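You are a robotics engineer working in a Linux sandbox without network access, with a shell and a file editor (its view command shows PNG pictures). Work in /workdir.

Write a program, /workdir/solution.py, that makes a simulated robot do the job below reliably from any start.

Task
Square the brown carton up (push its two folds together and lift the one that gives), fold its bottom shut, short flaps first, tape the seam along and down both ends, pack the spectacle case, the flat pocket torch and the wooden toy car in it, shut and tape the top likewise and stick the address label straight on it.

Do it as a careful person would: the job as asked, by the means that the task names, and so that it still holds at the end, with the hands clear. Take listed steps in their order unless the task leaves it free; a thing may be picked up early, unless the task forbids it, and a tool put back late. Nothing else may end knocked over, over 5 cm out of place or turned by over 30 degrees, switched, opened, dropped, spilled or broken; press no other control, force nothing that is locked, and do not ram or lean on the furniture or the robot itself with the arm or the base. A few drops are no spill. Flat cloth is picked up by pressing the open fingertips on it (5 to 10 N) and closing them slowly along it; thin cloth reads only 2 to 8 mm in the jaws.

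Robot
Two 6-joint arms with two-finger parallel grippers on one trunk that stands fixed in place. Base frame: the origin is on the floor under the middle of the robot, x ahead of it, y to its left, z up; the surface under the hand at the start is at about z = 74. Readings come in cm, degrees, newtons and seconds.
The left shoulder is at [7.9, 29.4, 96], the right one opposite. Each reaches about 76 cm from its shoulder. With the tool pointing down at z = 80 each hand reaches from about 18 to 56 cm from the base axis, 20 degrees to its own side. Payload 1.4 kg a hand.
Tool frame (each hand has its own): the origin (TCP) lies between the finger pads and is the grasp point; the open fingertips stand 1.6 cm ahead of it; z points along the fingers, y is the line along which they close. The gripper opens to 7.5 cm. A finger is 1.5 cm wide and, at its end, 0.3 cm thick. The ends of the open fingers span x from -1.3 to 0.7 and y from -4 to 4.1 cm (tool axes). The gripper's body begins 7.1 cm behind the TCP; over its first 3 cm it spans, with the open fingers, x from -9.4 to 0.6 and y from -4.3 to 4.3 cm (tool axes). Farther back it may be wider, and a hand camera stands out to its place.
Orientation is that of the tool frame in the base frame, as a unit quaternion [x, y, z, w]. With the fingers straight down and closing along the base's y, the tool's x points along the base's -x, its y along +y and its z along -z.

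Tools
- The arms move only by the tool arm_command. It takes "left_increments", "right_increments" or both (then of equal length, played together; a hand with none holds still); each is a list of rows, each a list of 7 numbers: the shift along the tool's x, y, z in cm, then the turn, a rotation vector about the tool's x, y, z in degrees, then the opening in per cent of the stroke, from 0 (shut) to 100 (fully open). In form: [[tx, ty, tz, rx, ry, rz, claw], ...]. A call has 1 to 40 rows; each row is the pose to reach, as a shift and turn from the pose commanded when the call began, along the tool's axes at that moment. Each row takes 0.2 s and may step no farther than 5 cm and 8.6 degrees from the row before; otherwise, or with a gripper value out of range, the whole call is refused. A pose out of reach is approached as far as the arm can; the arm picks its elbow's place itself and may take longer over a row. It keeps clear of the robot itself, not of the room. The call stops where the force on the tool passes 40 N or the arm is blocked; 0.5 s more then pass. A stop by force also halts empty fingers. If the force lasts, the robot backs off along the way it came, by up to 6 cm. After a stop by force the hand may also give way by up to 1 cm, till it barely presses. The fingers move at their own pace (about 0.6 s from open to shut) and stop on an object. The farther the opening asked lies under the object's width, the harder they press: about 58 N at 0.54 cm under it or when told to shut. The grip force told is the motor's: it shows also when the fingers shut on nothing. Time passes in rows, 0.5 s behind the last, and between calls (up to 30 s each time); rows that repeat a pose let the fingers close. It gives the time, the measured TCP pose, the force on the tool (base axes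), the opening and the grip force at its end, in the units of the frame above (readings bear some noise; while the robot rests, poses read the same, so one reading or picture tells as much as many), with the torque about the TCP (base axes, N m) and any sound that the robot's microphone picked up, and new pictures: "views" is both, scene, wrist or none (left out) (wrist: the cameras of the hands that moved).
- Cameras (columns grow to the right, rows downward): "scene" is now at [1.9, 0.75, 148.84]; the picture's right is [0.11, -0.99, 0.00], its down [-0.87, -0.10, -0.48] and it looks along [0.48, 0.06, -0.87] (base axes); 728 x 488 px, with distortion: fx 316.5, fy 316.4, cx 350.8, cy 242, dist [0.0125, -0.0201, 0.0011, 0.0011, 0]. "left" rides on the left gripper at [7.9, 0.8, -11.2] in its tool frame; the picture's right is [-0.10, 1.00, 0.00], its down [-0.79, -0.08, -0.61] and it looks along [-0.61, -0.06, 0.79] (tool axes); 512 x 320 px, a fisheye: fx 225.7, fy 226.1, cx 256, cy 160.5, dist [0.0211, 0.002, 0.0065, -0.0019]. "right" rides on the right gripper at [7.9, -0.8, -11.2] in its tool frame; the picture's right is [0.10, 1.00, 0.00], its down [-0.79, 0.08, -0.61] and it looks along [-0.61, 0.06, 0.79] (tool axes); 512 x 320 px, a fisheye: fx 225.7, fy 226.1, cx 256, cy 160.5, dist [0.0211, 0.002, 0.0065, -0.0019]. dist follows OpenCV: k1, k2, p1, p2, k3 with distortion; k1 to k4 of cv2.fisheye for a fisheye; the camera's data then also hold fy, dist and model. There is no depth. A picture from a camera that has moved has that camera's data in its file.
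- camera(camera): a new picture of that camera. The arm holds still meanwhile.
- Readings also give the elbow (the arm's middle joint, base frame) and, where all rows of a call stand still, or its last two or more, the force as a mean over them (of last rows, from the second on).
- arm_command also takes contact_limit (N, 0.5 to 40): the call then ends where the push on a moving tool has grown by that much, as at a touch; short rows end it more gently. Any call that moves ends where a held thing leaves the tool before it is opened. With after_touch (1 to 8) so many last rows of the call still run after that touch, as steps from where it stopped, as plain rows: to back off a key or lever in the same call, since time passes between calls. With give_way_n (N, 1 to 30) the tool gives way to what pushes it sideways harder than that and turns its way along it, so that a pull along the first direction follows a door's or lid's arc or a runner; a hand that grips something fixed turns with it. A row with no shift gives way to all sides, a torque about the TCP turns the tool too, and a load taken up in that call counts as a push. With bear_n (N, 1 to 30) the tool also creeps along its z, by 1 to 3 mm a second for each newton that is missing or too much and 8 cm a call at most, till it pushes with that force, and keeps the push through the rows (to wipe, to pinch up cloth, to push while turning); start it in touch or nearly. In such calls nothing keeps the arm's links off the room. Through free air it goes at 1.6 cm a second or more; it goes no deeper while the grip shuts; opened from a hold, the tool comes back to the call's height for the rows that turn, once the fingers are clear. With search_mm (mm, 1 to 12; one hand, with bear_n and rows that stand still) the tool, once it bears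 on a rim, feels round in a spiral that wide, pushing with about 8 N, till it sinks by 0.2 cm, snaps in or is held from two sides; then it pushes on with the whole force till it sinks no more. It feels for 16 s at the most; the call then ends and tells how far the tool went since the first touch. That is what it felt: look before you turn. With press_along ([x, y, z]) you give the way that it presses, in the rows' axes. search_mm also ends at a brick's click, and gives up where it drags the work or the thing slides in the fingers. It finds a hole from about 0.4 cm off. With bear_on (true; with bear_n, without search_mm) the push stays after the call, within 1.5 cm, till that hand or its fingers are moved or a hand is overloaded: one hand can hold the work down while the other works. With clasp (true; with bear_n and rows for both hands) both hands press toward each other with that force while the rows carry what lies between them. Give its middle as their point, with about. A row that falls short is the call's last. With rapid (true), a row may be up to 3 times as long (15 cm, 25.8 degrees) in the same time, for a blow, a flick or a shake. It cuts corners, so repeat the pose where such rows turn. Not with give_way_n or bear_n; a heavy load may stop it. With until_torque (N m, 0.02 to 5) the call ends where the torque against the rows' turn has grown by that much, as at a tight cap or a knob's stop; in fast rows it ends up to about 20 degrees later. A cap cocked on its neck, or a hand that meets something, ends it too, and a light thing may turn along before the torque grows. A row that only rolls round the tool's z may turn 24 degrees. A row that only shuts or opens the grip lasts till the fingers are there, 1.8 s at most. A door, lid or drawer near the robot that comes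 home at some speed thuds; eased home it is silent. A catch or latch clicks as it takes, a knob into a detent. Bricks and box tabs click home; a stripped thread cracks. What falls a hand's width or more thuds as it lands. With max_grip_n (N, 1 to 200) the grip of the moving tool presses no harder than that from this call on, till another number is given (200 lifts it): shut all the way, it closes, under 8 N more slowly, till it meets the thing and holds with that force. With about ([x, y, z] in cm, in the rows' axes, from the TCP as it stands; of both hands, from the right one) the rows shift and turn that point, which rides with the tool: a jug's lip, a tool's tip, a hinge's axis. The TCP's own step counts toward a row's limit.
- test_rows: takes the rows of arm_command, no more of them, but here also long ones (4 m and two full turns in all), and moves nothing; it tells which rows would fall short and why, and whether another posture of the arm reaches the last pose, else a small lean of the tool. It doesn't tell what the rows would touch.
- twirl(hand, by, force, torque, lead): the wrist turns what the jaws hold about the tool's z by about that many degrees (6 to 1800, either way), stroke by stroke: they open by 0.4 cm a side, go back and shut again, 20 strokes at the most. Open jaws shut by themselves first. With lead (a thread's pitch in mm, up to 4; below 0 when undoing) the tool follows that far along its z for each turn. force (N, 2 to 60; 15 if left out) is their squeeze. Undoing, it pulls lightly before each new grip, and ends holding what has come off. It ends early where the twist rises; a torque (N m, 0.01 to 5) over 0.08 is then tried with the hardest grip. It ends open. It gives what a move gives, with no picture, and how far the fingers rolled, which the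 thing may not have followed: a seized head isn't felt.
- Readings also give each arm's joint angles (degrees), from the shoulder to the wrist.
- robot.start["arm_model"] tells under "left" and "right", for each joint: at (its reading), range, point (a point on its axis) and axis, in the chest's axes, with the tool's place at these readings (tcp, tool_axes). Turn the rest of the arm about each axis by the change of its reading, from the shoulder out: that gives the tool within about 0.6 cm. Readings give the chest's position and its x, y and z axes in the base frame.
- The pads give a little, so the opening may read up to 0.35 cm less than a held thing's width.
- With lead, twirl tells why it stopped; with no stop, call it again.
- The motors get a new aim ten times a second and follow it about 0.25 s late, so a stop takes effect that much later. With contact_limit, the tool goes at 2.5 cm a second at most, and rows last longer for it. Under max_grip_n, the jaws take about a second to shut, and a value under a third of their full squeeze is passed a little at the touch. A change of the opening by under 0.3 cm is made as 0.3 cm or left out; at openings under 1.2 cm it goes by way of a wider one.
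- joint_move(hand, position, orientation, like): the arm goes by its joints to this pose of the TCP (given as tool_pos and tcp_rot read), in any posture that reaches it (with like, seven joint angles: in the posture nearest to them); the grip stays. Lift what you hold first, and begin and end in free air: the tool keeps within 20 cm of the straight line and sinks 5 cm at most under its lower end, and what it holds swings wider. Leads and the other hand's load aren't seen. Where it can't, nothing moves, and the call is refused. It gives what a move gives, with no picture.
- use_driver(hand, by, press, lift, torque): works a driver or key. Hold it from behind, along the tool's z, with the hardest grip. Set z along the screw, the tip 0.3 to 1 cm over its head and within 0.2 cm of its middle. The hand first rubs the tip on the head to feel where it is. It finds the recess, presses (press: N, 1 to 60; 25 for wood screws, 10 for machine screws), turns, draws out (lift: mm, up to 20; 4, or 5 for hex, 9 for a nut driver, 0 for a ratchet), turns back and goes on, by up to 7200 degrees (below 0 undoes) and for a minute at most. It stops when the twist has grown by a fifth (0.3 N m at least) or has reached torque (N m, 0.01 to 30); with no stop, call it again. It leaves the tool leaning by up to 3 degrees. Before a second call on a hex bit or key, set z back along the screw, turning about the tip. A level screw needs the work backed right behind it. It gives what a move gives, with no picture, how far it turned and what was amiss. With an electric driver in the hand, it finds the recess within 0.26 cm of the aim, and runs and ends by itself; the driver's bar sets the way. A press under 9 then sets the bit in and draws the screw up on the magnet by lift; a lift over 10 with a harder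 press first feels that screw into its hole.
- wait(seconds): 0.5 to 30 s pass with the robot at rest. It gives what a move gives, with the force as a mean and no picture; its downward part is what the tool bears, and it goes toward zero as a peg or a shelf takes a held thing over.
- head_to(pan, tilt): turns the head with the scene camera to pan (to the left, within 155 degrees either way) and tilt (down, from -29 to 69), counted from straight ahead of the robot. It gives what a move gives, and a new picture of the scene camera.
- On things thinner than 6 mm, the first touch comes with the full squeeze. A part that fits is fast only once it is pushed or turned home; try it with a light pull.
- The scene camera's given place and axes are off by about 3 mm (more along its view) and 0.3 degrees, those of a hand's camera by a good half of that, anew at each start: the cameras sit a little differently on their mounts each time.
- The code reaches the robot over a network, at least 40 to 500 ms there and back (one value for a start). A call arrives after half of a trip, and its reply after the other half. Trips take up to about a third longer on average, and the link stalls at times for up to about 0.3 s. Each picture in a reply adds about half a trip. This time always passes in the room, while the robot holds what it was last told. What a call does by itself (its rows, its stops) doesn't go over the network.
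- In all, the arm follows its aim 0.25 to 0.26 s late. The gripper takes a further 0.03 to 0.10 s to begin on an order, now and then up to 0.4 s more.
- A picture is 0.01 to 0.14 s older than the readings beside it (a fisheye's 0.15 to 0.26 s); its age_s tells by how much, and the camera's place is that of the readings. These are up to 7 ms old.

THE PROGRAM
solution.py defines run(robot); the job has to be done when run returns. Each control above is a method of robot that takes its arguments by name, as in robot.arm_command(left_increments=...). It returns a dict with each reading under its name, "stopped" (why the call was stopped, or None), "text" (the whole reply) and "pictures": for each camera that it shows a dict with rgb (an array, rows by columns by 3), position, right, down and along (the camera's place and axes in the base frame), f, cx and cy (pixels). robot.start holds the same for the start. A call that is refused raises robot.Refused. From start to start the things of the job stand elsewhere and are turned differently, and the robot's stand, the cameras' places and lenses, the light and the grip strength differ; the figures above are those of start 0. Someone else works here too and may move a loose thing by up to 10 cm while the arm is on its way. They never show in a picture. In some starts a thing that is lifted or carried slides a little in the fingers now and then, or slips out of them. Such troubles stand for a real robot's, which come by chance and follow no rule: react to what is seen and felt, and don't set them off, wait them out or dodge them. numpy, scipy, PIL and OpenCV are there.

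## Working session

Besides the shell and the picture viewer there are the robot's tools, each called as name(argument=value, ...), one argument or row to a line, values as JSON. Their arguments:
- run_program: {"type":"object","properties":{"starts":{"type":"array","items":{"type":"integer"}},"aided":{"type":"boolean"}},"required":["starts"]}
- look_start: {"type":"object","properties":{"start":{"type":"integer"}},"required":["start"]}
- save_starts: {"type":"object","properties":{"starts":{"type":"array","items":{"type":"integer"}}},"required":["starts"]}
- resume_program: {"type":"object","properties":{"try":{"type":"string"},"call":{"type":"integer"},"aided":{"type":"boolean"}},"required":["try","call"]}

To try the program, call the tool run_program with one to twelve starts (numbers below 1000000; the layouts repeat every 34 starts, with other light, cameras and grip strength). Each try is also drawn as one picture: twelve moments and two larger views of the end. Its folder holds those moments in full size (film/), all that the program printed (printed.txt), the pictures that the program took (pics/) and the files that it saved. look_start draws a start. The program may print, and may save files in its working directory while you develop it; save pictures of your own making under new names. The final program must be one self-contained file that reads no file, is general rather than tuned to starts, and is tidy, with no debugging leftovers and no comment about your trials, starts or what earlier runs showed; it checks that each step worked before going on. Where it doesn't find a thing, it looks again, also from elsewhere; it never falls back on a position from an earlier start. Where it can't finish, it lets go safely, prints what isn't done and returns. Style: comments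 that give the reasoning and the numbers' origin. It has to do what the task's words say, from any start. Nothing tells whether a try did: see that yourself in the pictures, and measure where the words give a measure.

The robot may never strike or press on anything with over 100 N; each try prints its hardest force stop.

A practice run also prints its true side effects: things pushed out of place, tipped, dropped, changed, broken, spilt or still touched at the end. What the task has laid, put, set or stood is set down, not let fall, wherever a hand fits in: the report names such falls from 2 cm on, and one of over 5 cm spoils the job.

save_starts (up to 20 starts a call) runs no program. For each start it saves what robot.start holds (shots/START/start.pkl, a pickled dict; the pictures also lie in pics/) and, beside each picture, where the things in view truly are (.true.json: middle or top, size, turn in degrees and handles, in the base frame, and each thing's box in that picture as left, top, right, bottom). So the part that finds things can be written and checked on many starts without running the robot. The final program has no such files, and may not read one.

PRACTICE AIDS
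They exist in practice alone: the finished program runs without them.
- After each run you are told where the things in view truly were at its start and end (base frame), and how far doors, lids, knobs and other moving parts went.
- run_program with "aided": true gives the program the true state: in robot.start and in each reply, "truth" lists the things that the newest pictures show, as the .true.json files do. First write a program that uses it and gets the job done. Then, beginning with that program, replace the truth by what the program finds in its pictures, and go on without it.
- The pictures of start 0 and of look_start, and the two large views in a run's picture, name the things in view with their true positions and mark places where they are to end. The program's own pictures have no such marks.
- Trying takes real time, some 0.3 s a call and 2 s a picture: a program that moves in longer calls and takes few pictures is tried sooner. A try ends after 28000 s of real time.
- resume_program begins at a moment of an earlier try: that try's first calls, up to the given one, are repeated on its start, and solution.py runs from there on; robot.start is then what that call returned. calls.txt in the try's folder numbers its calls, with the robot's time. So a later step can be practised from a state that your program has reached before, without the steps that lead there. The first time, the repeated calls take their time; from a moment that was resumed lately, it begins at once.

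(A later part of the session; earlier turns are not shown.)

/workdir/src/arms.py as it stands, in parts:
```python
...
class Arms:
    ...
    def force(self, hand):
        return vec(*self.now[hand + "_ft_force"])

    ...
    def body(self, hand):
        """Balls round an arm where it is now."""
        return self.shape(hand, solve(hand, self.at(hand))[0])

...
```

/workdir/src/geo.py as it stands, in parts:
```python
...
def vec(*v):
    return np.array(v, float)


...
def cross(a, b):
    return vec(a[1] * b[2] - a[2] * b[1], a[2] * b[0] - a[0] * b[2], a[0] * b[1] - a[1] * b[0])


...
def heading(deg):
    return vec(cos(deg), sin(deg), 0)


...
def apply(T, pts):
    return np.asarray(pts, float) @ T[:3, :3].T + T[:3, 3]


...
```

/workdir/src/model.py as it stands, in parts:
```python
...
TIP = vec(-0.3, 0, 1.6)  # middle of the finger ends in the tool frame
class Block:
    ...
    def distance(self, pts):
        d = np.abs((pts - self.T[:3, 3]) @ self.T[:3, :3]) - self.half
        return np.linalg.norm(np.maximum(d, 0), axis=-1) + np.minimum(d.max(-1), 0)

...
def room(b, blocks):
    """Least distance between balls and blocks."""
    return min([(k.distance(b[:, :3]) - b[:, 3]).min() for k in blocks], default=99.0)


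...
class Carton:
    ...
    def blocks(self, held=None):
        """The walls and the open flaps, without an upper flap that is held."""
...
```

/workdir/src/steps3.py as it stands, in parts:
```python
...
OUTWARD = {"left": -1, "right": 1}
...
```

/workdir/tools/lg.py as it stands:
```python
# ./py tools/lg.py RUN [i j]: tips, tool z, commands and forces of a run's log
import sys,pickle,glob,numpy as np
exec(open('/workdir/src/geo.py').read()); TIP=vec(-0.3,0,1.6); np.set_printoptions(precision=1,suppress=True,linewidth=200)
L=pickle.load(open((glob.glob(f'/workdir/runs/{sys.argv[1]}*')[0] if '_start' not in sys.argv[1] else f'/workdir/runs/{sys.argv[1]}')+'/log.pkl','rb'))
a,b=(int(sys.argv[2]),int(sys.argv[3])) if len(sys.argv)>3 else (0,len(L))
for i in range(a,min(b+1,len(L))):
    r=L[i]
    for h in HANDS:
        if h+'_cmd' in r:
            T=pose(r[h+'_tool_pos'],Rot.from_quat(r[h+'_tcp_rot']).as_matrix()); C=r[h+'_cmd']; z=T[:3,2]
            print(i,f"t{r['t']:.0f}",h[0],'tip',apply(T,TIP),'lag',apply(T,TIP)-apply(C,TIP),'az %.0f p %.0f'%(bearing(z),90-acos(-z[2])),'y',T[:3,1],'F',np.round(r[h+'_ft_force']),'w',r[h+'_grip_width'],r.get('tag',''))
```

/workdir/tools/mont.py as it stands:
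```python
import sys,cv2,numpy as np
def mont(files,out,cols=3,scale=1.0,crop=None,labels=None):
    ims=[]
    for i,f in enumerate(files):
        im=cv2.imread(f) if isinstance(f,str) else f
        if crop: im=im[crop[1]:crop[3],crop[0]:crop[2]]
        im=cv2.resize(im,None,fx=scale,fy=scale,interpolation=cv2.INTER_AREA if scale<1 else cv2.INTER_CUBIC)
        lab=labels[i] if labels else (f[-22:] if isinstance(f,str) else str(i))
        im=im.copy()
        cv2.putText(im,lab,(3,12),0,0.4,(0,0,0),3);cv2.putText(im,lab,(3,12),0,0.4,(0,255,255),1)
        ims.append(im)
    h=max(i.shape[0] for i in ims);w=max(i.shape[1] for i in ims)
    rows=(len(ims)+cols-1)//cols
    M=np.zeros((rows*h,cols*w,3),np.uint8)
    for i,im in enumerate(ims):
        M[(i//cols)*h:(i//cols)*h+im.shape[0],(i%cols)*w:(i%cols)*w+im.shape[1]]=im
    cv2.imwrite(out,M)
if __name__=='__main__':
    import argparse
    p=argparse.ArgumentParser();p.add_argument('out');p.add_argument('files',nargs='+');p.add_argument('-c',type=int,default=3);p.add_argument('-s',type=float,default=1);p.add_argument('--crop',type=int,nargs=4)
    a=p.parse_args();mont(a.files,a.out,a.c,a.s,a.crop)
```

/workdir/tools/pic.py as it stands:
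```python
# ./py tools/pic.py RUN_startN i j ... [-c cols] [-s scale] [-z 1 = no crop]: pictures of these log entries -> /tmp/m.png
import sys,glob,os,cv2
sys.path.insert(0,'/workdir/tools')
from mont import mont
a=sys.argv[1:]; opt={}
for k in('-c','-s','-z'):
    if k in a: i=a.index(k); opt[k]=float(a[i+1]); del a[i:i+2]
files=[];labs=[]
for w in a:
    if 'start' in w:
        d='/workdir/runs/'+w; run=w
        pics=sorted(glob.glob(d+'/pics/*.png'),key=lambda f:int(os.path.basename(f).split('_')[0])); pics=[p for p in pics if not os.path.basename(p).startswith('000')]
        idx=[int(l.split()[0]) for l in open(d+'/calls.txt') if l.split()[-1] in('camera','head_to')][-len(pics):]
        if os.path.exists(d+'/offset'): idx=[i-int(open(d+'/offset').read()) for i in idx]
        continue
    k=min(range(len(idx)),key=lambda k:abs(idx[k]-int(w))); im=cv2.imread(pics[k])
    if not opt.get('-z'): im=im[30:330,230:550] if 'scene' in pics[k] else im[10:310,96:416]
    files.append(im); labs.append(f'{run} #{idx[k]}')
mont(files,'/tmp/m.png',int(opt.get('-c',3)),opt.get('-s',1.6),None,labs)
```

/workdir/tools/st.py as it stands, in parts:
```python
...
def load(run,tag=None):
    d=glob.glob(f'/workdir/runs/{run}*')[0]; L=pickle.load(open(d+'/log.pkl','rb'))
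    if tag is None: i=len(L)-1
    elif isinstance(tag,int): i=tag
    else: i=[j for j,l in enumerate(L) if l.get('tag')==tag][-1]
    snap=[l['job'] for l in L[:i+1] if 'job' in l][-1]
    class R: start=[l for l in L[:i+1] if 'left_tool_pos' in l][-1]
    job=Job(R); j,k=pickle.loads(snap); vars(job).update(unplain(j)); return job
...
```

```bash
cd /workdir && ./py tools/lg.py 078_start2 63 72 | grep " l "; ./py tools/lg.py 078_start2 96 107 | grep " l ";  ./py tools/pic.py 078_start2 3 64 91 97 -c 2 -s 1.1 -z 1; cat > /tmp/w.py <<'E'
exec(open('/workdir/tools/st.py').read())
job=load('078_start2',100); L=pickle.load(open('/workdir/runs/078_start2/log.pkl','rb')); job.now=L[100]
b=job.body('left'); print({n:round(room(b,k),1) for n,k in job.blocks.items()}); 
for n in('label','leaflet'):
    for k in job.blocks[n]: d=k.distance(b[:,:3])-b[:,3]; print(n,k.T[:3,3],k.half,d.argmin(),d.min())
print((b[:,2]-b[:,3]).round(1))
print([ (x['name'],x.get('centre'),x.get('size')) for x in L[2]['truth'] if 'carton' not in x['name']])
E
./py /tmp/w.py
```

```text
63 t133 l tip [ 52.  -12.2  80.3] lag [-0.5 -0.1  0.1] az -50 p 46 y [ 0.3  0.8 -0.5] F [ 1. -0. -1.] w 0.0 
66 t138 l tip [ 52.9 -12.   76. ] lag [-0.1  0.   0.1] az -50 p 46 y [ 0.3  0.8 -0.5] F [-3.  2.  2.] w 0.0 
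67 t139 l tip [ 52.8 -12.2  76. ] lag [-0.2 -0.2  0.4] az -52 p 46 y [ 0.3  0.8 -0.5] F [-1.  2.  7.] w 0.0 
98 t188 l tip [ 56.2 -12.9  76.3] lag [-0.1 -0.   0.4] az -48 p 37 y [ 0.4  0.8 -0.5] F [-3.  2.  2.] w 0.0 
99 t189 l tip [ 56.3 -13.   76.3] lag [-0.  -0.2  0.7] az -49 p 36 y [ 0.4  0.8 -0.5] F [-3.  3.  5.] w 0.0 
100 t190 l tip [ 56.3 -13.1  76.2] lag [ 0.  -0.3  0.9] az -49 p 36 y [ 0.4  0.8 -0.5] F [-5.  5.  8.] w 0.0 
107 t195 l tip [ 56.3 -13.   76.5] lag [ 0.  -0.2  0.2] az -48 p 36 y [ 0.4  0.8 -0.5] F [ 2. -1. -1.] w 0.0 
{'spectacle case': np.float64(18.5), 'wooden toy car': np.float64(12.7), 'leaflet': np.float64(15.5), 'label': np.float64(2.4), 'flat pocket torch': np.float64(8.8), 'tape gun': np.float64(55.1), 'carton': np.float64(2.1)}
label [55.2  5.  77.8] [5.9 6.  3.8] 30 2.377148171093389
label [52.6  5.2 81.5] [5.7 3.8 0.1] 37 4.407203536371474
leaflet [ 80.3 -31.3  87.2] [ 0.3 21.  15.4] 1 15.494994271553375
leaflet [ 90.  -31.3  87.2] [ 0.3 21.  13.4] 13 29.706062305379525
[ 75.7  76.5  77.1  79.1  78.1  77.8  79.   80.2  81.3  78.5  79.8  81.2  82.5  84.   75.8  76.7  77.5  79.6  78.6  78.5  79.7  80.8  82.   79.5  80.8  82.1  83.4  85.
  82.3  80.8  79.3  84.8  83.3  81.8  87.3  85.8  84.3  83.6  85.6  80.9  76.2  91.9  89.5 101.   98.9  95.8  92.6  97.3  99.9]
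[('spectacle case', [51.0, 19.5, 75.7], [14.8, 5.2, 3.4]), ('flat pocket torch', [39.0, 1.5, 75.5], [10.0, 5.0, 3.0]), ('wooden toy car', [28.2, 8.7, 75.9], [9.6, 4.9, 3.8]), ('address label', [52.3, 5.1, 81.5], [7.6, 11.4, 0.0]), ('blue tape gun', [41.7, -52.6, 76.9], [30.7, 12.5, 5.8])]
```

View /tmp/m.png

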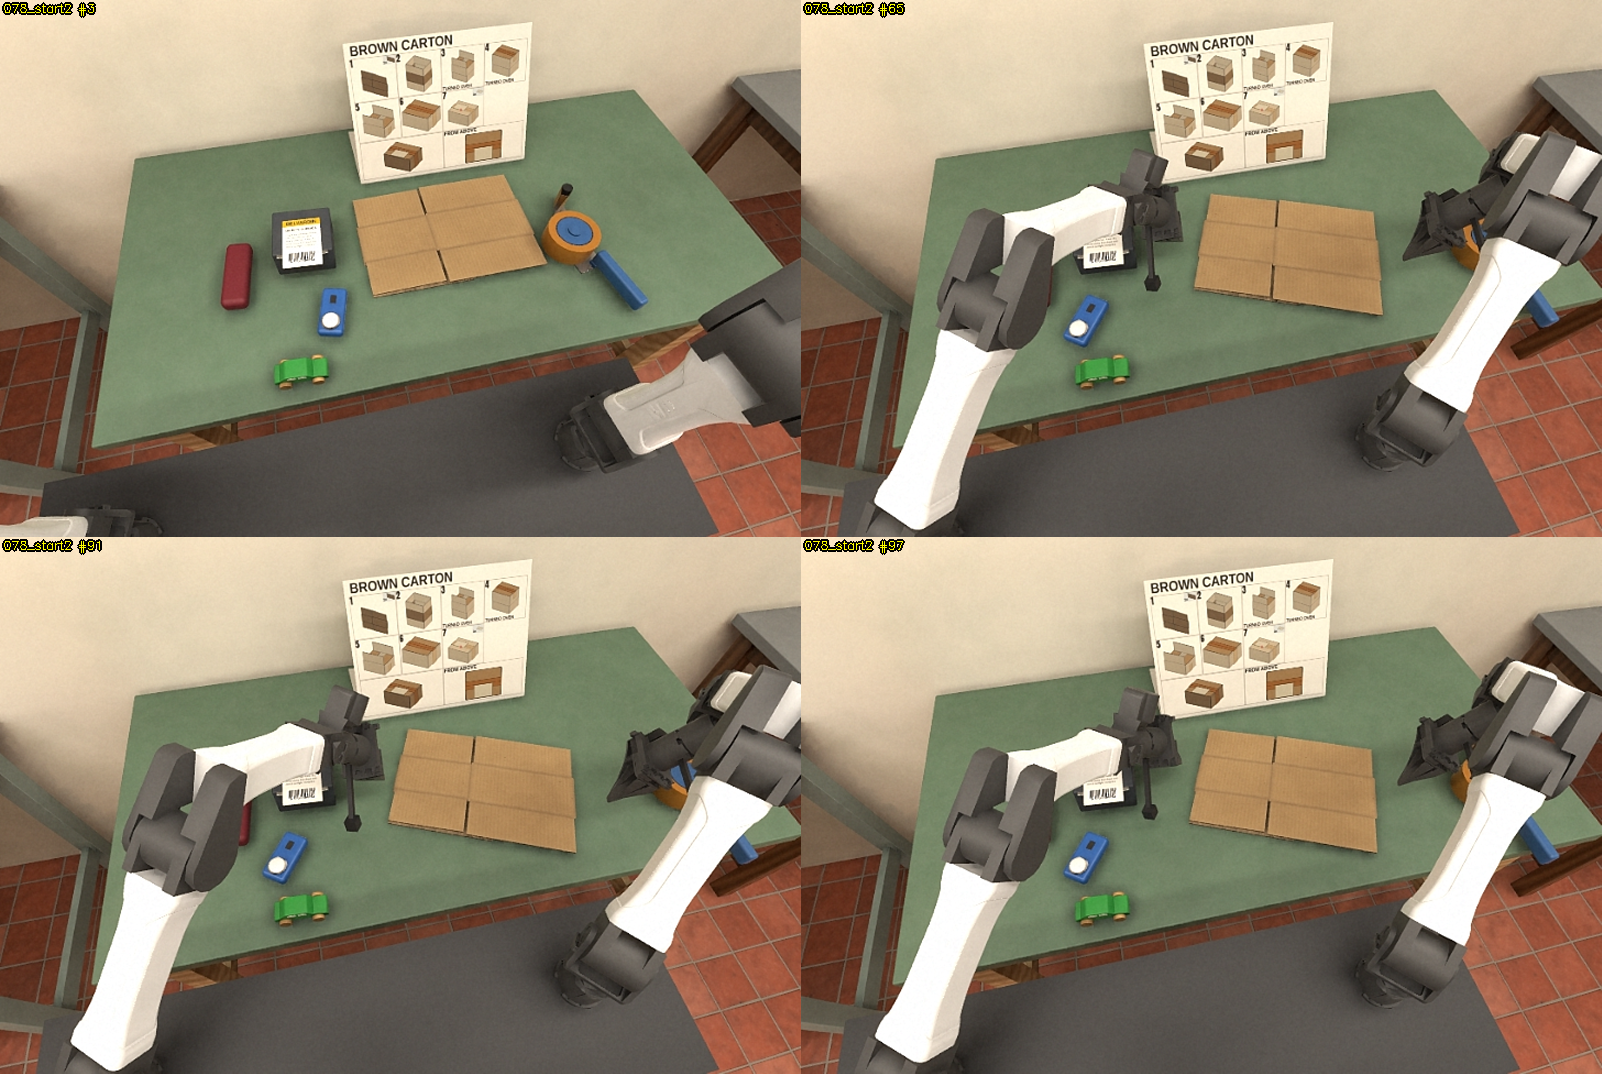

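```bash
cd /workdir && cat > tools/opens.py <<'E'
import sys,pickle,glob,os,numpy as np
from scipy.spatial.transform import Rotation as R
np.set_printoptions(precision=1,suppress=True)
for d in sorted(sum([glob.glob('/workdir/runs/%s*'%a) for a in sys.argv[1:]],[])):
    if not os.path.exists(d+'/log.pkl'): continue
    L=pickle.load(open(d+'/log.pkl','rb'))
    end=next((i for i,l in enumerate(L) if l.get('tag')=='square_up'),len(L)-1)
    tr=lambda i:{x['name'].replace('brown carton ',''):x for x in L[i].get('truth') or []}
    M=lambda i,h:R.from_quat(L[i][h+'_tcp_rot']).as_matrix()
    P=lambda i,h,p:np.array(L[i][h+'_tool_pos'])+M(i,h)@p
    tip=lambda i,h:P(i,h,[-.3,0,1.6])
    cams=[i for i in range(1,end+1) if 'left_cmd' not in L[i] and 'right_cmd' not in L[i]]
    for a,b in zip(cams,cams[1:]):
        if b-a<12 or tip(a,'left')[2]>84 or tip(a,'right')[2]>84: continue
        both=[i for i in range(a+1,b) if 'left_cmd' in L[i] and 'right_cmd' in L[i]]
        if len(both)<6: continue
        felt={h:min(tip(i,h)[2] for i in range(a+1,min(b,a+11)) if h+'_cmd' in L[i]) for h in('left','right')}
        low=[i for i in both if tip(i,'right')[2]<felt['right']+1.8 and i>a+5 and i<b-1]
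        k=max(low,key=lambda i:L[i]['left_ft_force'][1]-L[i]['right_ft_force'][1])
        w=max([tr(i)[n]['now'] for i in range(a,b+1) for n in('left wall','right wall') if n in tr(i)] or [0]); tilt=max(tr(i)['brown carton']['tilt'] for i in range(a,b) if 'brown carton' in tr(i))
        s=' | '.join('%s p%d cam%+.0f felt %.1f at %+.1f F%d'%(h[0],np.degrees(np.arcsin(-M(a,h)[2,2])),P(a,h,[8.2,0,-11.8])[2]-2.4-tip(a,h)[2],felt[h]-74,tip(k,h)[2]-felt[h],abs(L[k][h+'_ft_force'][1])) for h in('left','right'))
        c=tr(a)['brown carton']; print(os.path.basename(d)[1:].replace('start','').ljust(6),str(a).ljust(3),s,'-> wall %d tilt %d'%(w,tilt),'n',b-a,c['centre'][:2],c['yaw'],'mv',np.subtract(tr(b)['brown carton']['centre'],c['centre'])[:2] if w<20 else '')
E
./py tools/opens.py 076 077 078
```

```text
Traceback (most recent call last):
  File "/workdir/tools/opens.py", line 14, in <module>
    if b-a<12 or tip(a,'left')[2]>84 or tip(a,'right')[2]>84: continue
                 ~~~^^^^^^^^^^
  File "/workdir/tools/opens.py", line 11, in <lambda>
    tip=lambda i,h:P(i,h,[-.3,0,1.6])
                   ~^^^^^^^^^^^^^^^^^
  File "/workdir/tools/opens.py", line 10, in <lambda>
    P=lambda i,h,p:np.array(L[i][h+'_tool_pos'])+M(i,h)@p
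                            ~~~~^^^^^^^^^^^^^^^
KeyError: 'left_tool_pos'
```

```bash
cd /workdir && sed -i "s|    end=next((i for i,l in enumerate(L) if l.get('tag')=='square_up'),len(L)-1)|    for i in range(1,len(L)): L[i]={**{k:v for k,v in L[i-1].items() if k.endswith(('_pos','_rot','_force'))},**L[i]}\n&|" tools/opens.py && ./py tools/opens.py 076 077 078
```

```text
76_0   36  l p42 cam+3 felt 1.0 at +0.7 F6 | r p62 cam+10 felt -0.6 at +0.5 F5 -> wall 2 tilt 0 n 20 [37.0, -12.0] -90.0 mv [0.4 1.7]
76_0   62  l p42 cam+3 felt 1.0 at +0.6 F6 | r p62 cam+10 felt -0.5 at +0.8 F5 -> wall 2 tilt 0 n 19 [37.4, -10.3] -91.0 mv [0.5 1. ]
76_0   87  l p46 cam+3 felt 0.9 at +0.6 F5 | r p62 cam+10 felt -0.5 at +0.3 F5 -> wall 2 tilt 0 n 20 [37.9, -9.3] -92.0 mv [0.6 2.1]
76_0   128 l p42 cam+3 felt 0.9 at +0.7 F28 | r p62 cam+9 felt -0.5 at +1.4 F24 -> wall 107 tilt 8 n 33 [38.5, -7.2] -94.0 mv 
76_1   48  l p42 cam+3 felt 0.5 at +0.7 F22 | r p50 cam+5 felt 0.5 at +1.3 F21 -> wall 2 tilt 18 n 29 [49.8, -10.0] -83.0 mv [1.1 0.4]
76_1   83  l p42 cam+3 felt 0.4 at +0.6 F23 | r p62 cam+10 felt -0.0 at +1.4 F22 -> wall 104 tilt 1 n 24 [50.9, -9.6] -100.0 mv 
76_17  34  l p57 cam+6 felt 0.6 at +0.4 F8 | r p75 cam+11 felt -0.3 at +0.6 F4 -> wall 2 tilt 0 n 29 [38.9, -14.5] -73.0 mv [ 7.1 -8.3]
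76_17  69  l p42 cam+3 felt 0.9 at +0.7 F4 | r p60 cam+9 felt -0.3 at +0.6 F2 -> wall 2 tilt 0 n 17 [46.0, -22.8] -120.0 mv [1.  1.1]
76_17  92  l p46 cam+3 felt 0.9 at +0.6 F22 | r p62 cam+9 felt -0.4 at +1.5 F20 -> wall 102 tilt 1 n 22 [47.0, -21.7] -122.0 mv 
76_20  18  l p54 cam+5 felt 0.9 at +0.8 F20 | r p46 cam+3 felt 0.7 at +1.2 F18 -> wall 2 tilt 17 n 31 [47.2, -10.7] -68.0 mv [3.8 1.2]
76_20  70  l p60 cam+9 felt 0.2 at +0.6 F25 | r p62 cam+9 felt -0.2 at +1.4 F22 -> wall 104 tilt 1 n 24 [51.0, -9.5] -100.0 mv 
76_22  21  l p46 cam+3 felt 1.6 at +0.9 F23 | r p70 cam+10 felt -0.0 at +1.2 F22 -> wall 107 tilt 3 n 35 [35.2, -26.7] -87.0 mv 
76_3   6   l p46 cam+3 felt -0.0 at +0.7 F24 | r p67 cam+9 felt 0.1 at +1.1 F21 -> wall 105 tilt 2 n 31 [47.0, -17.0] -90.0 mv 
76_7   21  l p75 cam+10 felt -0.7 at -0.0 F5 | r p56 cam+6 felt 0.3 at +0.7 F2 -> wall 2 tilt 0 n 19 [46.8, -14.3] -60.0 mv [0.5 1.5]
76_7   61  l p43 cam+3 felt 1.5 at +0.7 F22 | r p37 cam+0 felt 0.7 at +1.2 F17 -> wall 2 tilt 19 n 31 [47.3, -12.8] -65.0 mv [3.8 3.1]
76_7   98  l p49 cam+5 felt 1.2 at +0.7 F6 | r p62 cam+9 felt -0.2 at +0.9 F5 -> wall 2 tilt 1 n 20 [51.1, -9.7] -100.0 mv [0.1 0.8]
76_7   124 l p43 cam+3 felt 1.5 at +0.8 F4 | r p62 cam+9 felt -0.2 at +0.3 F5 -> wall 2 tilt 0 n 20 [51.2, -8.9] -101.0 mv [0.7 1.9]
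76_7   150 l p46 cam+3 felt 1.4 at +0.7 F26 | r p62 cam+9 felt -0.2 at +1.3 F25 -> wall 103 tilt 1 n 24 [51.9, -7.0] -102.0 mv 
77_0   36  l p42 cam+3 felt 1.0 at +0.7 F5 | r p62 cam+9 felt -0.6 at +0.6 F5 -> wall 2 tilt 0 n 19 [37.0, -12.0] -90.0 mv [0.5 1.3]
77_0   61  l p42 cam+3 felt 0.9 at +0.7 F5 | r p62 cam+9 felt -0.6 at +0.8 F6 -> wall 2 tilt 0 n 19 [37.5, -10.7] -91.0 mv [0.5 1.1]
77_0   86  l p46 cam+3 felt 0.9 at +0.8 F30 | r p62 cam+10 felt -0.5 at +1.3 F28 -> wall 2 tilt 17 n 33 [38.0, -9.6] -92.0 mv [  7.4 -12.5]
77_0   125 l p42 cam+3 felt 1.3 at +0.6 F21 | r p70 cam+10 felt -0.3 at +1.4 F21 -> wall 101 tilt 1 n 21 [45.4, -22.1] -121.0 mv 
77_1   52  l p42 cam+3 felt 0.5 at +0.7 F22 | r p50 cam+5 felt 0.5 at +1.3 F20 -> wall 105 tilt 2 n 28 [49.8, -10.0] -83.0 mv 
77_10  21  l p46 cam+3 felt 0.8 at +0.9 F5 | r p62 cam+10 felt -0.3 at +0.8 F2 -> wall 2 tilt 0 n 19 [53.4, -19.8] -112.0 mv [0.7 0.9]
77_10  46  l p37 cam+0 felt 1.0 at +0.9 F1 | r p62 cam+9 felt -0.4 at +1.0 F3 -> wall 2 tilt 0 n 22 [54.1, -18.9] -112.0 mv [0.6 2.4]
77_10  74  l p54 cam+5 felt 0.5 at +0.7 F23 | r p62 cam+9 felt -0.4 at +1.3 F24 -> wall 2 tilt 16 n 26 [54.7, -16.5] -111.0 mv [0.2 0.4]
77_10  106 l p54 cam+5 felt 0.5 at +0.7 F22 | r p62 cam+9 felt -0.3 at +1.4 F25 -> wall 103 tilt 1 n 25 [54.9, -16.1] -111.0 mv 
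77_17  33  l p57 cam+6 felt 0.6 at +0.4 F6 | r p75 cam+11 felt -0.3 at +0.6 F6 -> wall 2 tilt 0 n 29 [38.9, -14.5] -73.0 mv [ 6.9 -8.4]
77_17  68  l p42 cam+3 felt 0.9 at +0.6 F17 | r p60 cam+9 felt -0.3 at +1.2 F17 -> wall 102 tilt 1 n 22 [45.8, -22.9] -120.0 mv 
77_20  18  l p54 cam+5 felt 0.8 at +0.8 F20 | r p46 cam+3 felt 0.7 at +1.3 F17 -> wall 105 tilt 3 n 29 [47.2, -10.7] -68.0 mv 
77_22  21  l p46 cam+3 felt 1.6 at +0.9 F24 | r p70 cam+10 felt -0.0 at +1.3 F22 -> wall 108 tilt 4 n 35 [35.2, -26.7] -87.0 mv 
77_3   6   l p46 cam+3 felt -0.0 at +0.7 F24 | r p67 cam+9 felt 0.0 at +1.2 F22 -> wall 105 tilt 2 n 31 [47.0, -17.0] -90.0 mv 
77_7   21  l p75 cam+11 felt -0.8 at +0.2 F4 | r p57 cam+6 felt 0.4 at +0.7 F1 -> wall 2 tilt 0 n 18 [46.8, -14.3] -60.0 mv [0.4 1.2]
77_7   45  l p56 cam+7 felt 1.4 at +0.4 F7 | r p37 cam+0 felt 0.6 at +0.5 F4 -> wall 2 tilt 0 n 20 [47.2, -13.1] -64.0 mv [-1.3  3.2]
77_7   100 l p42 cam+3 felt 1.4 at +0.6 F6 | r p46 cam+3 felt 0.4 at +0.8 F4 -> wall 2 tilt 0 n 19 [45.9, -9.9] -65.0 mv [-0.7  3. ]
77_7   125 l p43 cam+3 felt 1.4 at +0.9 F28 | r p42 cam+3 felt 0.3 at +1.1 F26 -> wall 2 tilt 1 n 22 [45.2, -6.9] -68.0 mv [0.  0.2]
77_7   155 l p42 cam+3 felt 1.4 at +1.0 F30 | r p42 cam+3 felt 0.3 at +1.5 F27 -> wall 2 tilt 2 n 23 [45.2, -6.7] -69.0 mv [0.4 0. ]
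77_7   186 l p42 cam+3 felt 1.5 at +0.9 F28 | r p50 cam+5 felt 0.1 at +1.6 F26 -> wall 106 tilt 3 n 33 [45.6, -6.7] -71.0 mv 
78_0   35  l p42 cam+3 felt 1.0 at +0.6 F5 | r p62 cam+9 felt -0.6 at +0.5 F5 -> wall 2 tilt 0 n 19 [37.0, -12.0] -90.0 mv [0.4 1.4]
78_0   60  l p42 cam+3 felt 1.0 at +0.6 F7 | r p62 cam+9 felt -0.5 at +0.6 F6 -> wall 2 tilt 0 n 20 [37.4, -10.6] -91.0 mv [0.5 1.5]
78_0   86  l p46 cam+3 felt 0.8 at +0.8 F31 | r p62 cam+10 felt -0.6 at +1.2 F27 -> wall 2 tilt 16 n 33 [37.9, -9.1] -93.0 mv [  7.7 -13. ]
78_0   125 l p42 cam+3 felt 1.2 at +0.7 F21 | r p69 cam+10 felt -0.3 at +1.6 F25 -> wall 102 tilt 1 n 22 [45.6, -22.1] -122.0 mv 
78_1   49  l p42 cam+3 felt 0.5 at +0.7 F4 | r p50 cam+5 felt 0.5 at +0.5 F3 -> wall 2 tilt 0 n 17 [49.8, -10.0] -83.0 mv [0.  2.3]
78_1   72  l p46 cam+3 felt 0.5 at +0.8 F25 | r p56 cam+7 felt 0.3 at +1.4 F25 -> wall 103 tilt 2 n 27 [49.8, -7.7] -85.0 mv 
78_10  21  l p46 cam+3 felt 0.7 at +0.6 F19 | r p62 cam+9 felt -0.4 at +1.3 F22 -> wall 2 tilt 17 n 26 [53.4, -19.8] -112.0 mv [0.1 0.4]
78_10  53  l p46 cam+3 felt 0.7 at +0.8 F5 | r p62 cam+9 felt -0.4 at +0.9 F5 -> wall 2 tilt 0 n 20 [53.5, -19.4] -112.0 mv [0.7 1.2]
78_10  79  l p46 cam+3 felt 0.7 at +1.1 F2 | r p62 cam+10 felt -0.3 at +0.4 F3 -> wall 2 tilt 0 n 21 [54.2, -18.2] -112.0 mv [0.4 2.2]
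78_10  106 l p54 cam+5 felt 0.5 at +0.6 F24 | r p62 cam+10 felt -0.4 at +1.5 F24 -> wall 104 tilt 1 n 25 [54.6, -16.0] -111.0 mv 
78_17  33  l p57 cam+6 felt 0.6 at +0.4 F7 | r p75 cam+10 felt -0.3 at +0.7 F5 -> wall 2 tilt 1 n 29 [38.9, -14.5] -73.0 mv [ 7.  -8.4]
78_17  68  l p42 cam+3 felt 0.9 at +0.6 F20 | r p60 cam+9 felt -0.3 at +1.2 F17 -> wall 102 tilt 1 n 22 [45.9, -22.9] -120.0 mv 
78_2   33  l p38 cam+0 felt 2.1 at +0.6 F6 | r p75 cam+11 felt -0.2 at +0.7 F4 -> wall 2 tilt 0 n 26 [54.0, -17.8] -90.0 mv [-3.7 -8.3]
78_2   65  l p46 cam+3 felt 2.0 at +0.7 F17 | r p62 cam+10 felt -0.2 at +1.2 F18 -> wall 2 tilt 16 n 26 [50.3, -26.1] -112.0 mv [0.6 0.6]
78_2   97  l p37 cam+0 felt 2.2 at +1.1 F3 | r p62 cam+10 felt -0.2 at +0.9 F3 -> wall 2 tilt 0 n 21 [50.9, -25.5] -113.0 mv [1.1 2.4]
78_2   124 l p65 cam+8 felt 1.1 at +0.9 F3 | r p55 cam+9 felt -0.2 at +0.3 F2 -> wall 2 tilt 0 n 20 [52.0, -23.1] -113.0 mv [1.3 1.2]
78_2   150 l p65 cam+8 felt 2.7 at +0.8 F2 | r p65 cam+10 felt -0.3 at +0.3 F1 -> wall 2 tilt 0 n 21 [53.3, -21.9] -115.0 mv [1.8 1. ]
78_2   177 l p65 cam+8 felt 3.9 at +0.0 F3 | r p75 cam+11 felt -0.2 at +0.4 F2 -> wall 2 tilt 0 n 21 [55.1, -20.9] -119.0 mv [0.7 1.4]
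78_20  18  l p54 cam+5 felt 0.8 at +0.7 F23 | r p46 cam+3 felt 0.7 at +1.2 F20 -> wall 106 tilt 2 n 29 [47.2, -10.7] -68.0 mv 
78_22  21  l p46 cam+3 felt 1.6 at +0.8 F22 | r p70 cam+10 felt 0.0 at +1.3 F21 -> wall 107 tilt 3 n 34 [35.2, -26.7] -87.0 mv 
78_3   6   l p46 cam+3 felt 0.0 at +0.7 F22 | r p67 cam+9 felt 0.1 at +1.3 F20 -> wall 105 tilt 3 n 31 [47.0, -17.0] -90.0 mv 
78_4   18  l p46 cam+3 felt 1.5 at +0.9 F27 | r p60 cam+9 felt 0.4 at +1.2 F22 -> wall 105 tilt 2 n 32 [37.9, -21.1] -88.0 mv 
78_6   22  l p34 cam+0 felt 1.1 at +0.7 F25 | r p61 cam+10 felt 0.7 at +1.2 F25 -> wall 106 tilt 3 n 29 [36.3, -18.0] -95.0 mv 
78_7   21  l p75 cam+10 felt -0.7 at +0.0 F6 | r p57 cam+6 felt 0.3 at +0.6 F1 -> wall 2 tilt 0 n 19 [46.8, -14.3] -60.0 mv [0.6 1.5]
78_7   63  l p42 cam+3 felt 1.5 at +0.8 F21 | r p37 cam+0 felt 0.6 at +1.2 F20 -> wall 2 tilt 19 n 33 [47.4, -12.8] -66.0 mv [3.6 3.2]
78_7   102 l p49 cam+5 felt 1.2 at +0.7 F5 | r p62 cam+9 felt -0.3 at +0.8 F3 -> wall 2 tilt 0 n 19 [51.0, -9.6] -100.0 mv [0.5 1.6]
78_7   127 l p42 cam+3 felt 1.5 at +0.7 F25 | r p62 cam+10 felt -0.2 at +1.3 F24 -> wall 2 tilt 17 n 26 [51.5, -8.0] -100.0 mv [ 0.1 -0.7]
78_7   159 l p42 cam+3 felt 1.5 at +0.7 F23 | r p62 cam+9 felt -0.2 at +1.5 F24 -> wall 105 tilt 1 n 23 [51.6, -8.7] -101.0 mv 
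78_8   22  l p60 cam+8 felt 0.9 at +0.7 F21 | r p62 cam+8 felt 0.3 at +1.2 F19 -> wall 2 tilt 17 n 24 [52.0, -17.0] -90.0 mv [0.3 1.6]
78_8   52  l p60 cam+8 felt 0.8 at +0.7 F24 | r p62 cam+8 felt 0.3 at +1.5 F24 -> wall 102 tilt 1 n 23 [52.3, -15.4] -91.0 mv 
```

```bash
cd /workdir && cat > tools/sq.py <<'E'
import sys
exec(open('/workdir/tools/st.py').read())
run=sys.argv[1]; a,b=int(sys.argv[2]),int(sys.argv[3]); L=pickle.load(open(f'/workdir/runs/{run}/log.pkl','rb')); job=load(run,a)
c0=None
for i in range(a,b+1):
    l=L[i]; t={x['name']:x for x in l.get('truth') or []}.get('brown carton')
    if 'left_tool_pos' not in l or not t: continue
    job.now=l; r=heading(t['yaw']); f=cross(Z,r); c=vec(*t['centre']); c0=c if c0 is None else c0
    s=''
    for h,fold in(('left',c0-11*r),('right',c0+27*r)):
        o=OUTWARD[h]*r; p=job.tip(h); lag=(p-apply(l[h+'_cmd'],TIP)) if h+'_cmd' in l else 0*Z
        s+=' %s out %4.1f z %.2f lag %4.1f %4.1f F %3.0f %3.0f |'%(h[0],(p-fold)@o,p[2]-74,lag@o,lag[2],job.force(h)@o,job.force(h)[2])
    print(i,s,'box %.1f'%((c-c0)@r),t['tilt'])
E
./py tools/sq.py 078_start0 36 53; echo;  ./py tools/sq.py 078_start10 80 98; echo; ./py tools/sq.py 078_start3 9 22
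```

```text
36  l out  2.9 z 1.77 lag  0.1  0.0 F   0   1 | r out  2.7 z 1.80 lag -0.0  0.1 F   1   0 | box 0.0 0
37  l out  2.8 z 1.47 lag  0.0  0.0 F   0   2 | r out  2.7 z 1.49 lag -0.0  0.0 F  -0   1 | box 0.0 0
38  l out  2.9 z 1.13 lag  0.1  0.0 F  -0   2 | r out  2.7 z 1.27 lag -0.0  0.1 F  -1   1 | box 0.0 0
39  l out  2.9 z 0.97 lag  0.1  0.1 F   4   9 | r out  2.7 z 0.96 lag -0.0  0.1 F  -0   0 | box 0.0 0
40  l out  2.9 z 0.97 lag  0.0  0.0 F   4   8 | r out  2.8 z 0.69 lag  0.0  0.1 F  -1   1 | box 0.0 0
41  l out  2.9 z 0.98 lag  0.0  0.0 F   5   8 | r out  2.8 z 0.41 lag  0.1  0.2 F  -1   0 | box 0.0 0
42  l out  2.9 z 0.98 lag  0.0  0.0 F   3   8 | r out  2.8 z 0.09 lag  0.1  0.1 F  -1   1 | box 0.0 0
43  l out  2.9 z 0.98 lag  0.0  0.0 F   4   8 | r out  2.8 z -0.22 lag  0.1  0.1 F  -1   2 | box 0.0 0
44  l out  2.9 z 0.99 lag  0.0  0.0 F   3   6 | r out  2.8 z -0.49 lag  0.0  0.2 F  -1   3 | box 0.0 0
45  l out  2.9 z 0.99 lag  0.0  0.0 F   3   7 | r out  2.7 z -0.58 lag -0.0  0.4 F   1   5 | box 0.0 0
46  l out  2.8 z 1.84 lag -0.0  0.0 F  -1  -2 | r out  2.8 z -0.08 lag  0.0 -0.1 F   0  -1 | box 0.0 0
47  l out  2.4 z 1.94 lag  0.0  0.2 F   0   1 | r out  2.2 z 0.56 lag  0.1 -0.1 F   1  -1 | box 0.0 0
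48  l out  2.4 z 1.37 lag  0.1  0.0 F   2   1 | r out  2.2 z 0.46 lag  0.1  0.1 F   1   1 | box 0.0 0
49  l out  0.6 z 1.60 lag  0.1  0.2 F   0   1 | r out  0.5 z 0.16 lag  0.2 -0.1 F   2   0 | box -0.5 0
50  l out  0.3 z 1.57 lag  0.3  0.2 F   3   4 | r out  0.4 z 0.05 lag  0.5 -0.2 F   3   1 | box -0.6 0
51  l out  0.1 z 1.59 lag  0.5  0.2 F   6   7 | r out  0.4 z -0.10 lag  1.0 -0.3 F   6   0 | box -0.4 0
52  l out -1.7 z 2.77 lag  0.4 -0.2 F   1   1 | r out -1.5 z 1.24 lag  0.2  0.0 F  -1   1 | box -1.4 0
53  l out  0.9 z 9.92 lag  0.0 -0.0 F   0  -2 | r out  1.3 z 8.20 lag -0.0 -0.0 F   1  -1 | box -1.4 0

80  l out  2.8 z 1.76 lag  0.1  0.3 F  -0   1 | r out  2.8 z 1.76 lag  0.1  0.2 F  -1   0 | box 0.0 0
81  l out  2.8 z 1.37 lag  0.1  0.2 F  -0   1 | r out  2.8 z 1.45 lag  0.1  0.1 F   0   0 | box 0.0 0
82  l out  2.8 z 1.11 lag  0.1  0.2 F  -0   1 | r out  2.8 z 1.13 lag  0.1  0.1 F  -1   1 | box 0.0 0
83  l out  2.7 z 0.86 lag  0.0  0.3 F   1   2 | r out  2.8 z 0.83 lag  0.1  0.1 F  -1   0 | box 0.0 0
84  l out  2.6 z 0.79 lag -0.1  0.5 F   1   5 | r out  2.8 z 0.62 lag  0.1  0.2 F  -0   1 | box 0.0 0
85  l out  2.6 z 0.74 lag -0.2  0.7 F   4  10 | r out  2.8 z 0.19 lag  0.1  0.1 F   0  -0 | box 0.0 0
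86  l out  2.5 z 0.74 lag  0.0  0.0 F   3   9 | r out  2.8 z 0.03 lag  0.1  0.2 F   0   1 | box 0.0 0
87  l out  2.5 z 0.74 lag  0.0  0.0 F   3   8 | r out  2.8 z -0.22 lag  0.0  0.3 F   0   2 | box 0.0 0
88  l out  2.5 z 0.74 lag  0.0  0.0 F   2   9 | r out  2.7 z -0.31 lag -0.0  0.5 F   1   7 | box 0.0 0
89  l out  2.5 z 0.98 lag -0.2 -0.0 F   1   1 | r out  2.7 z 0.13 lag -0.0 -0.1 F   1  -1 | box 0.0 0
90  l out  2.1 z 1.26 lag -0.0 -0.2 F  -0  -1 | r out  2.3 z 0.71 lag  0.0 -0.0 F   0  -1 | box 0.0 0
91  l out  2.1 z 1.27 lag -0.0 -0.2 F   1  -1 | r out  2.2 z 0.59 lag -0.0  0.1 F   1  -1 | box 0.0 0
92  l out  0.3 z 1.68 lag -0.0  0.3 F   1   1 | r out  0.4 z 0.31 lag  0.0  0.0 F   1  -1 | box 0.0 0
93  l out -0.1 z 1.66 lag  0.0  0.3 F  -0   2 | r out -0.0 z 0.30 lag -0.0 -0.0 F   0  -2 | box -0.4 0
94  l out -0.3 z 1.72 lag  0.3  0.4 F   1   2 | r out -0.2 z 0.21 lag  0.3 -0.1 F   1  -1 | box -0.6 0
95  l out -0.7 z 1.74 lag  0.3  0.4 F   1   1 | r out -0.5 z 0.16 lag  0.4 -0.1 F   2  -2 | box -0.8 0
96  l out -1.4 z 1.79 lag  0.0  0.4 F   1   1 | r out -1.0 z 0.14 lag  0.4 -0.2 F   2  -2 | box -1.4 0
97  l out -1.7 z 1.80 lag  0.2  0.5 F   2   2 | r out -1.5 z 0.17 lag  0.3 -0.1 F   1  -1 | box -1.8 0
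98  l out -2.1 z 1.83 lag  0.2  0.5 F   1   1 | r out -1.9 z 0.09 lag  0.4 -0.2 F   3  -1 | box -2.1 0

9  l out  3.0 z 1.11 lag -0.1 -0.1 F   0   1 | r out  2.5 z 1.19 lag -0.1  0.1 F  -2   1 | box 0.0 0
10  l out  3.1 z 0.80 lag -0.0 -0.1 F   1   1 | r out  2.6 z 0.94 lag -0.0  0.1 F  -3   1 | box 0.0 0
11  l out  3.1 z 0.52 lag -0.0 -0.1 F   2   1 | r out  2.5 z 0.62 lag -0.1  0.1 F  -1   0 | box 0.0 0
12  l out  3.1 z 0.24 lag -0.0 -0.0 F   1   0 | r out  2.6 z 0.34 lag -0.0  0.1 F  -0   1 | box 0.0 0
13  l out  3.1 z 0.05 lag  0.0  0.1 F   2   7 | r out  2.6 z 0.11 lag -0.0  0.2 F   0   1 | box 0.0 0
14  l out  3.1 z 0.05 lag  0.0  0.0 F   2   5 | r out  2.5 z 0.05 lag -0.1  0.4 F   0   7 | box 0.0 0
15  l out  3.0 z 0.79 lag -0.1 -0.2 F   0  -0 | r out  2.5 z 0.35 lag -0.1 -0.3 F   0  -2 | box 0.0 0
16  l out  2.3 z 0.92 lag -0.1  0.1 F   2   2 | r out  2.0 z 1.01 lag  0.0 -0.2 F   2  -2 | box 0.0 0
17  l out  2.4 z 0.45 lag -0.0  0.1 F   1   1 | r out  2.0 z 0.99 lag  0.0 -0.2 F   1  -2 | box 0.0 0
18  l out  0.7 z 0.46 lag  0.0  0.0 F   2   1 | r out  0.2 z 0.97 lag -0.0 -0.2 F   1  -1 | box 0.1 0
19  l out  0.5 z 0.34 lag  0.4 -0.1 F   3   2 | r out -0.0 z 0.98 lag  0.2 -0.2 F   3   0 | box 0.0 0
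20  l out  0.4 z 0.29 lag  0.7 -0.2 F   5   3 | r out -0.0 z 0.93 lag  0.7 -0.2 F   4   2 | box 0.1 0
21  l out  0.2 z 0.43 lag  2.3 -1.5 F   6   1 | r out -0.2 z 1.14 lag  2.2 -0.7 F   7  -1 | box 0.2 0
22  l out  0.0 z 0.60 lag  4.2 -2.9 F  10  -1 | r out -0.4 z 1.17 lag  3.9 -1.3 F   9   0 | box 0.1 0
```

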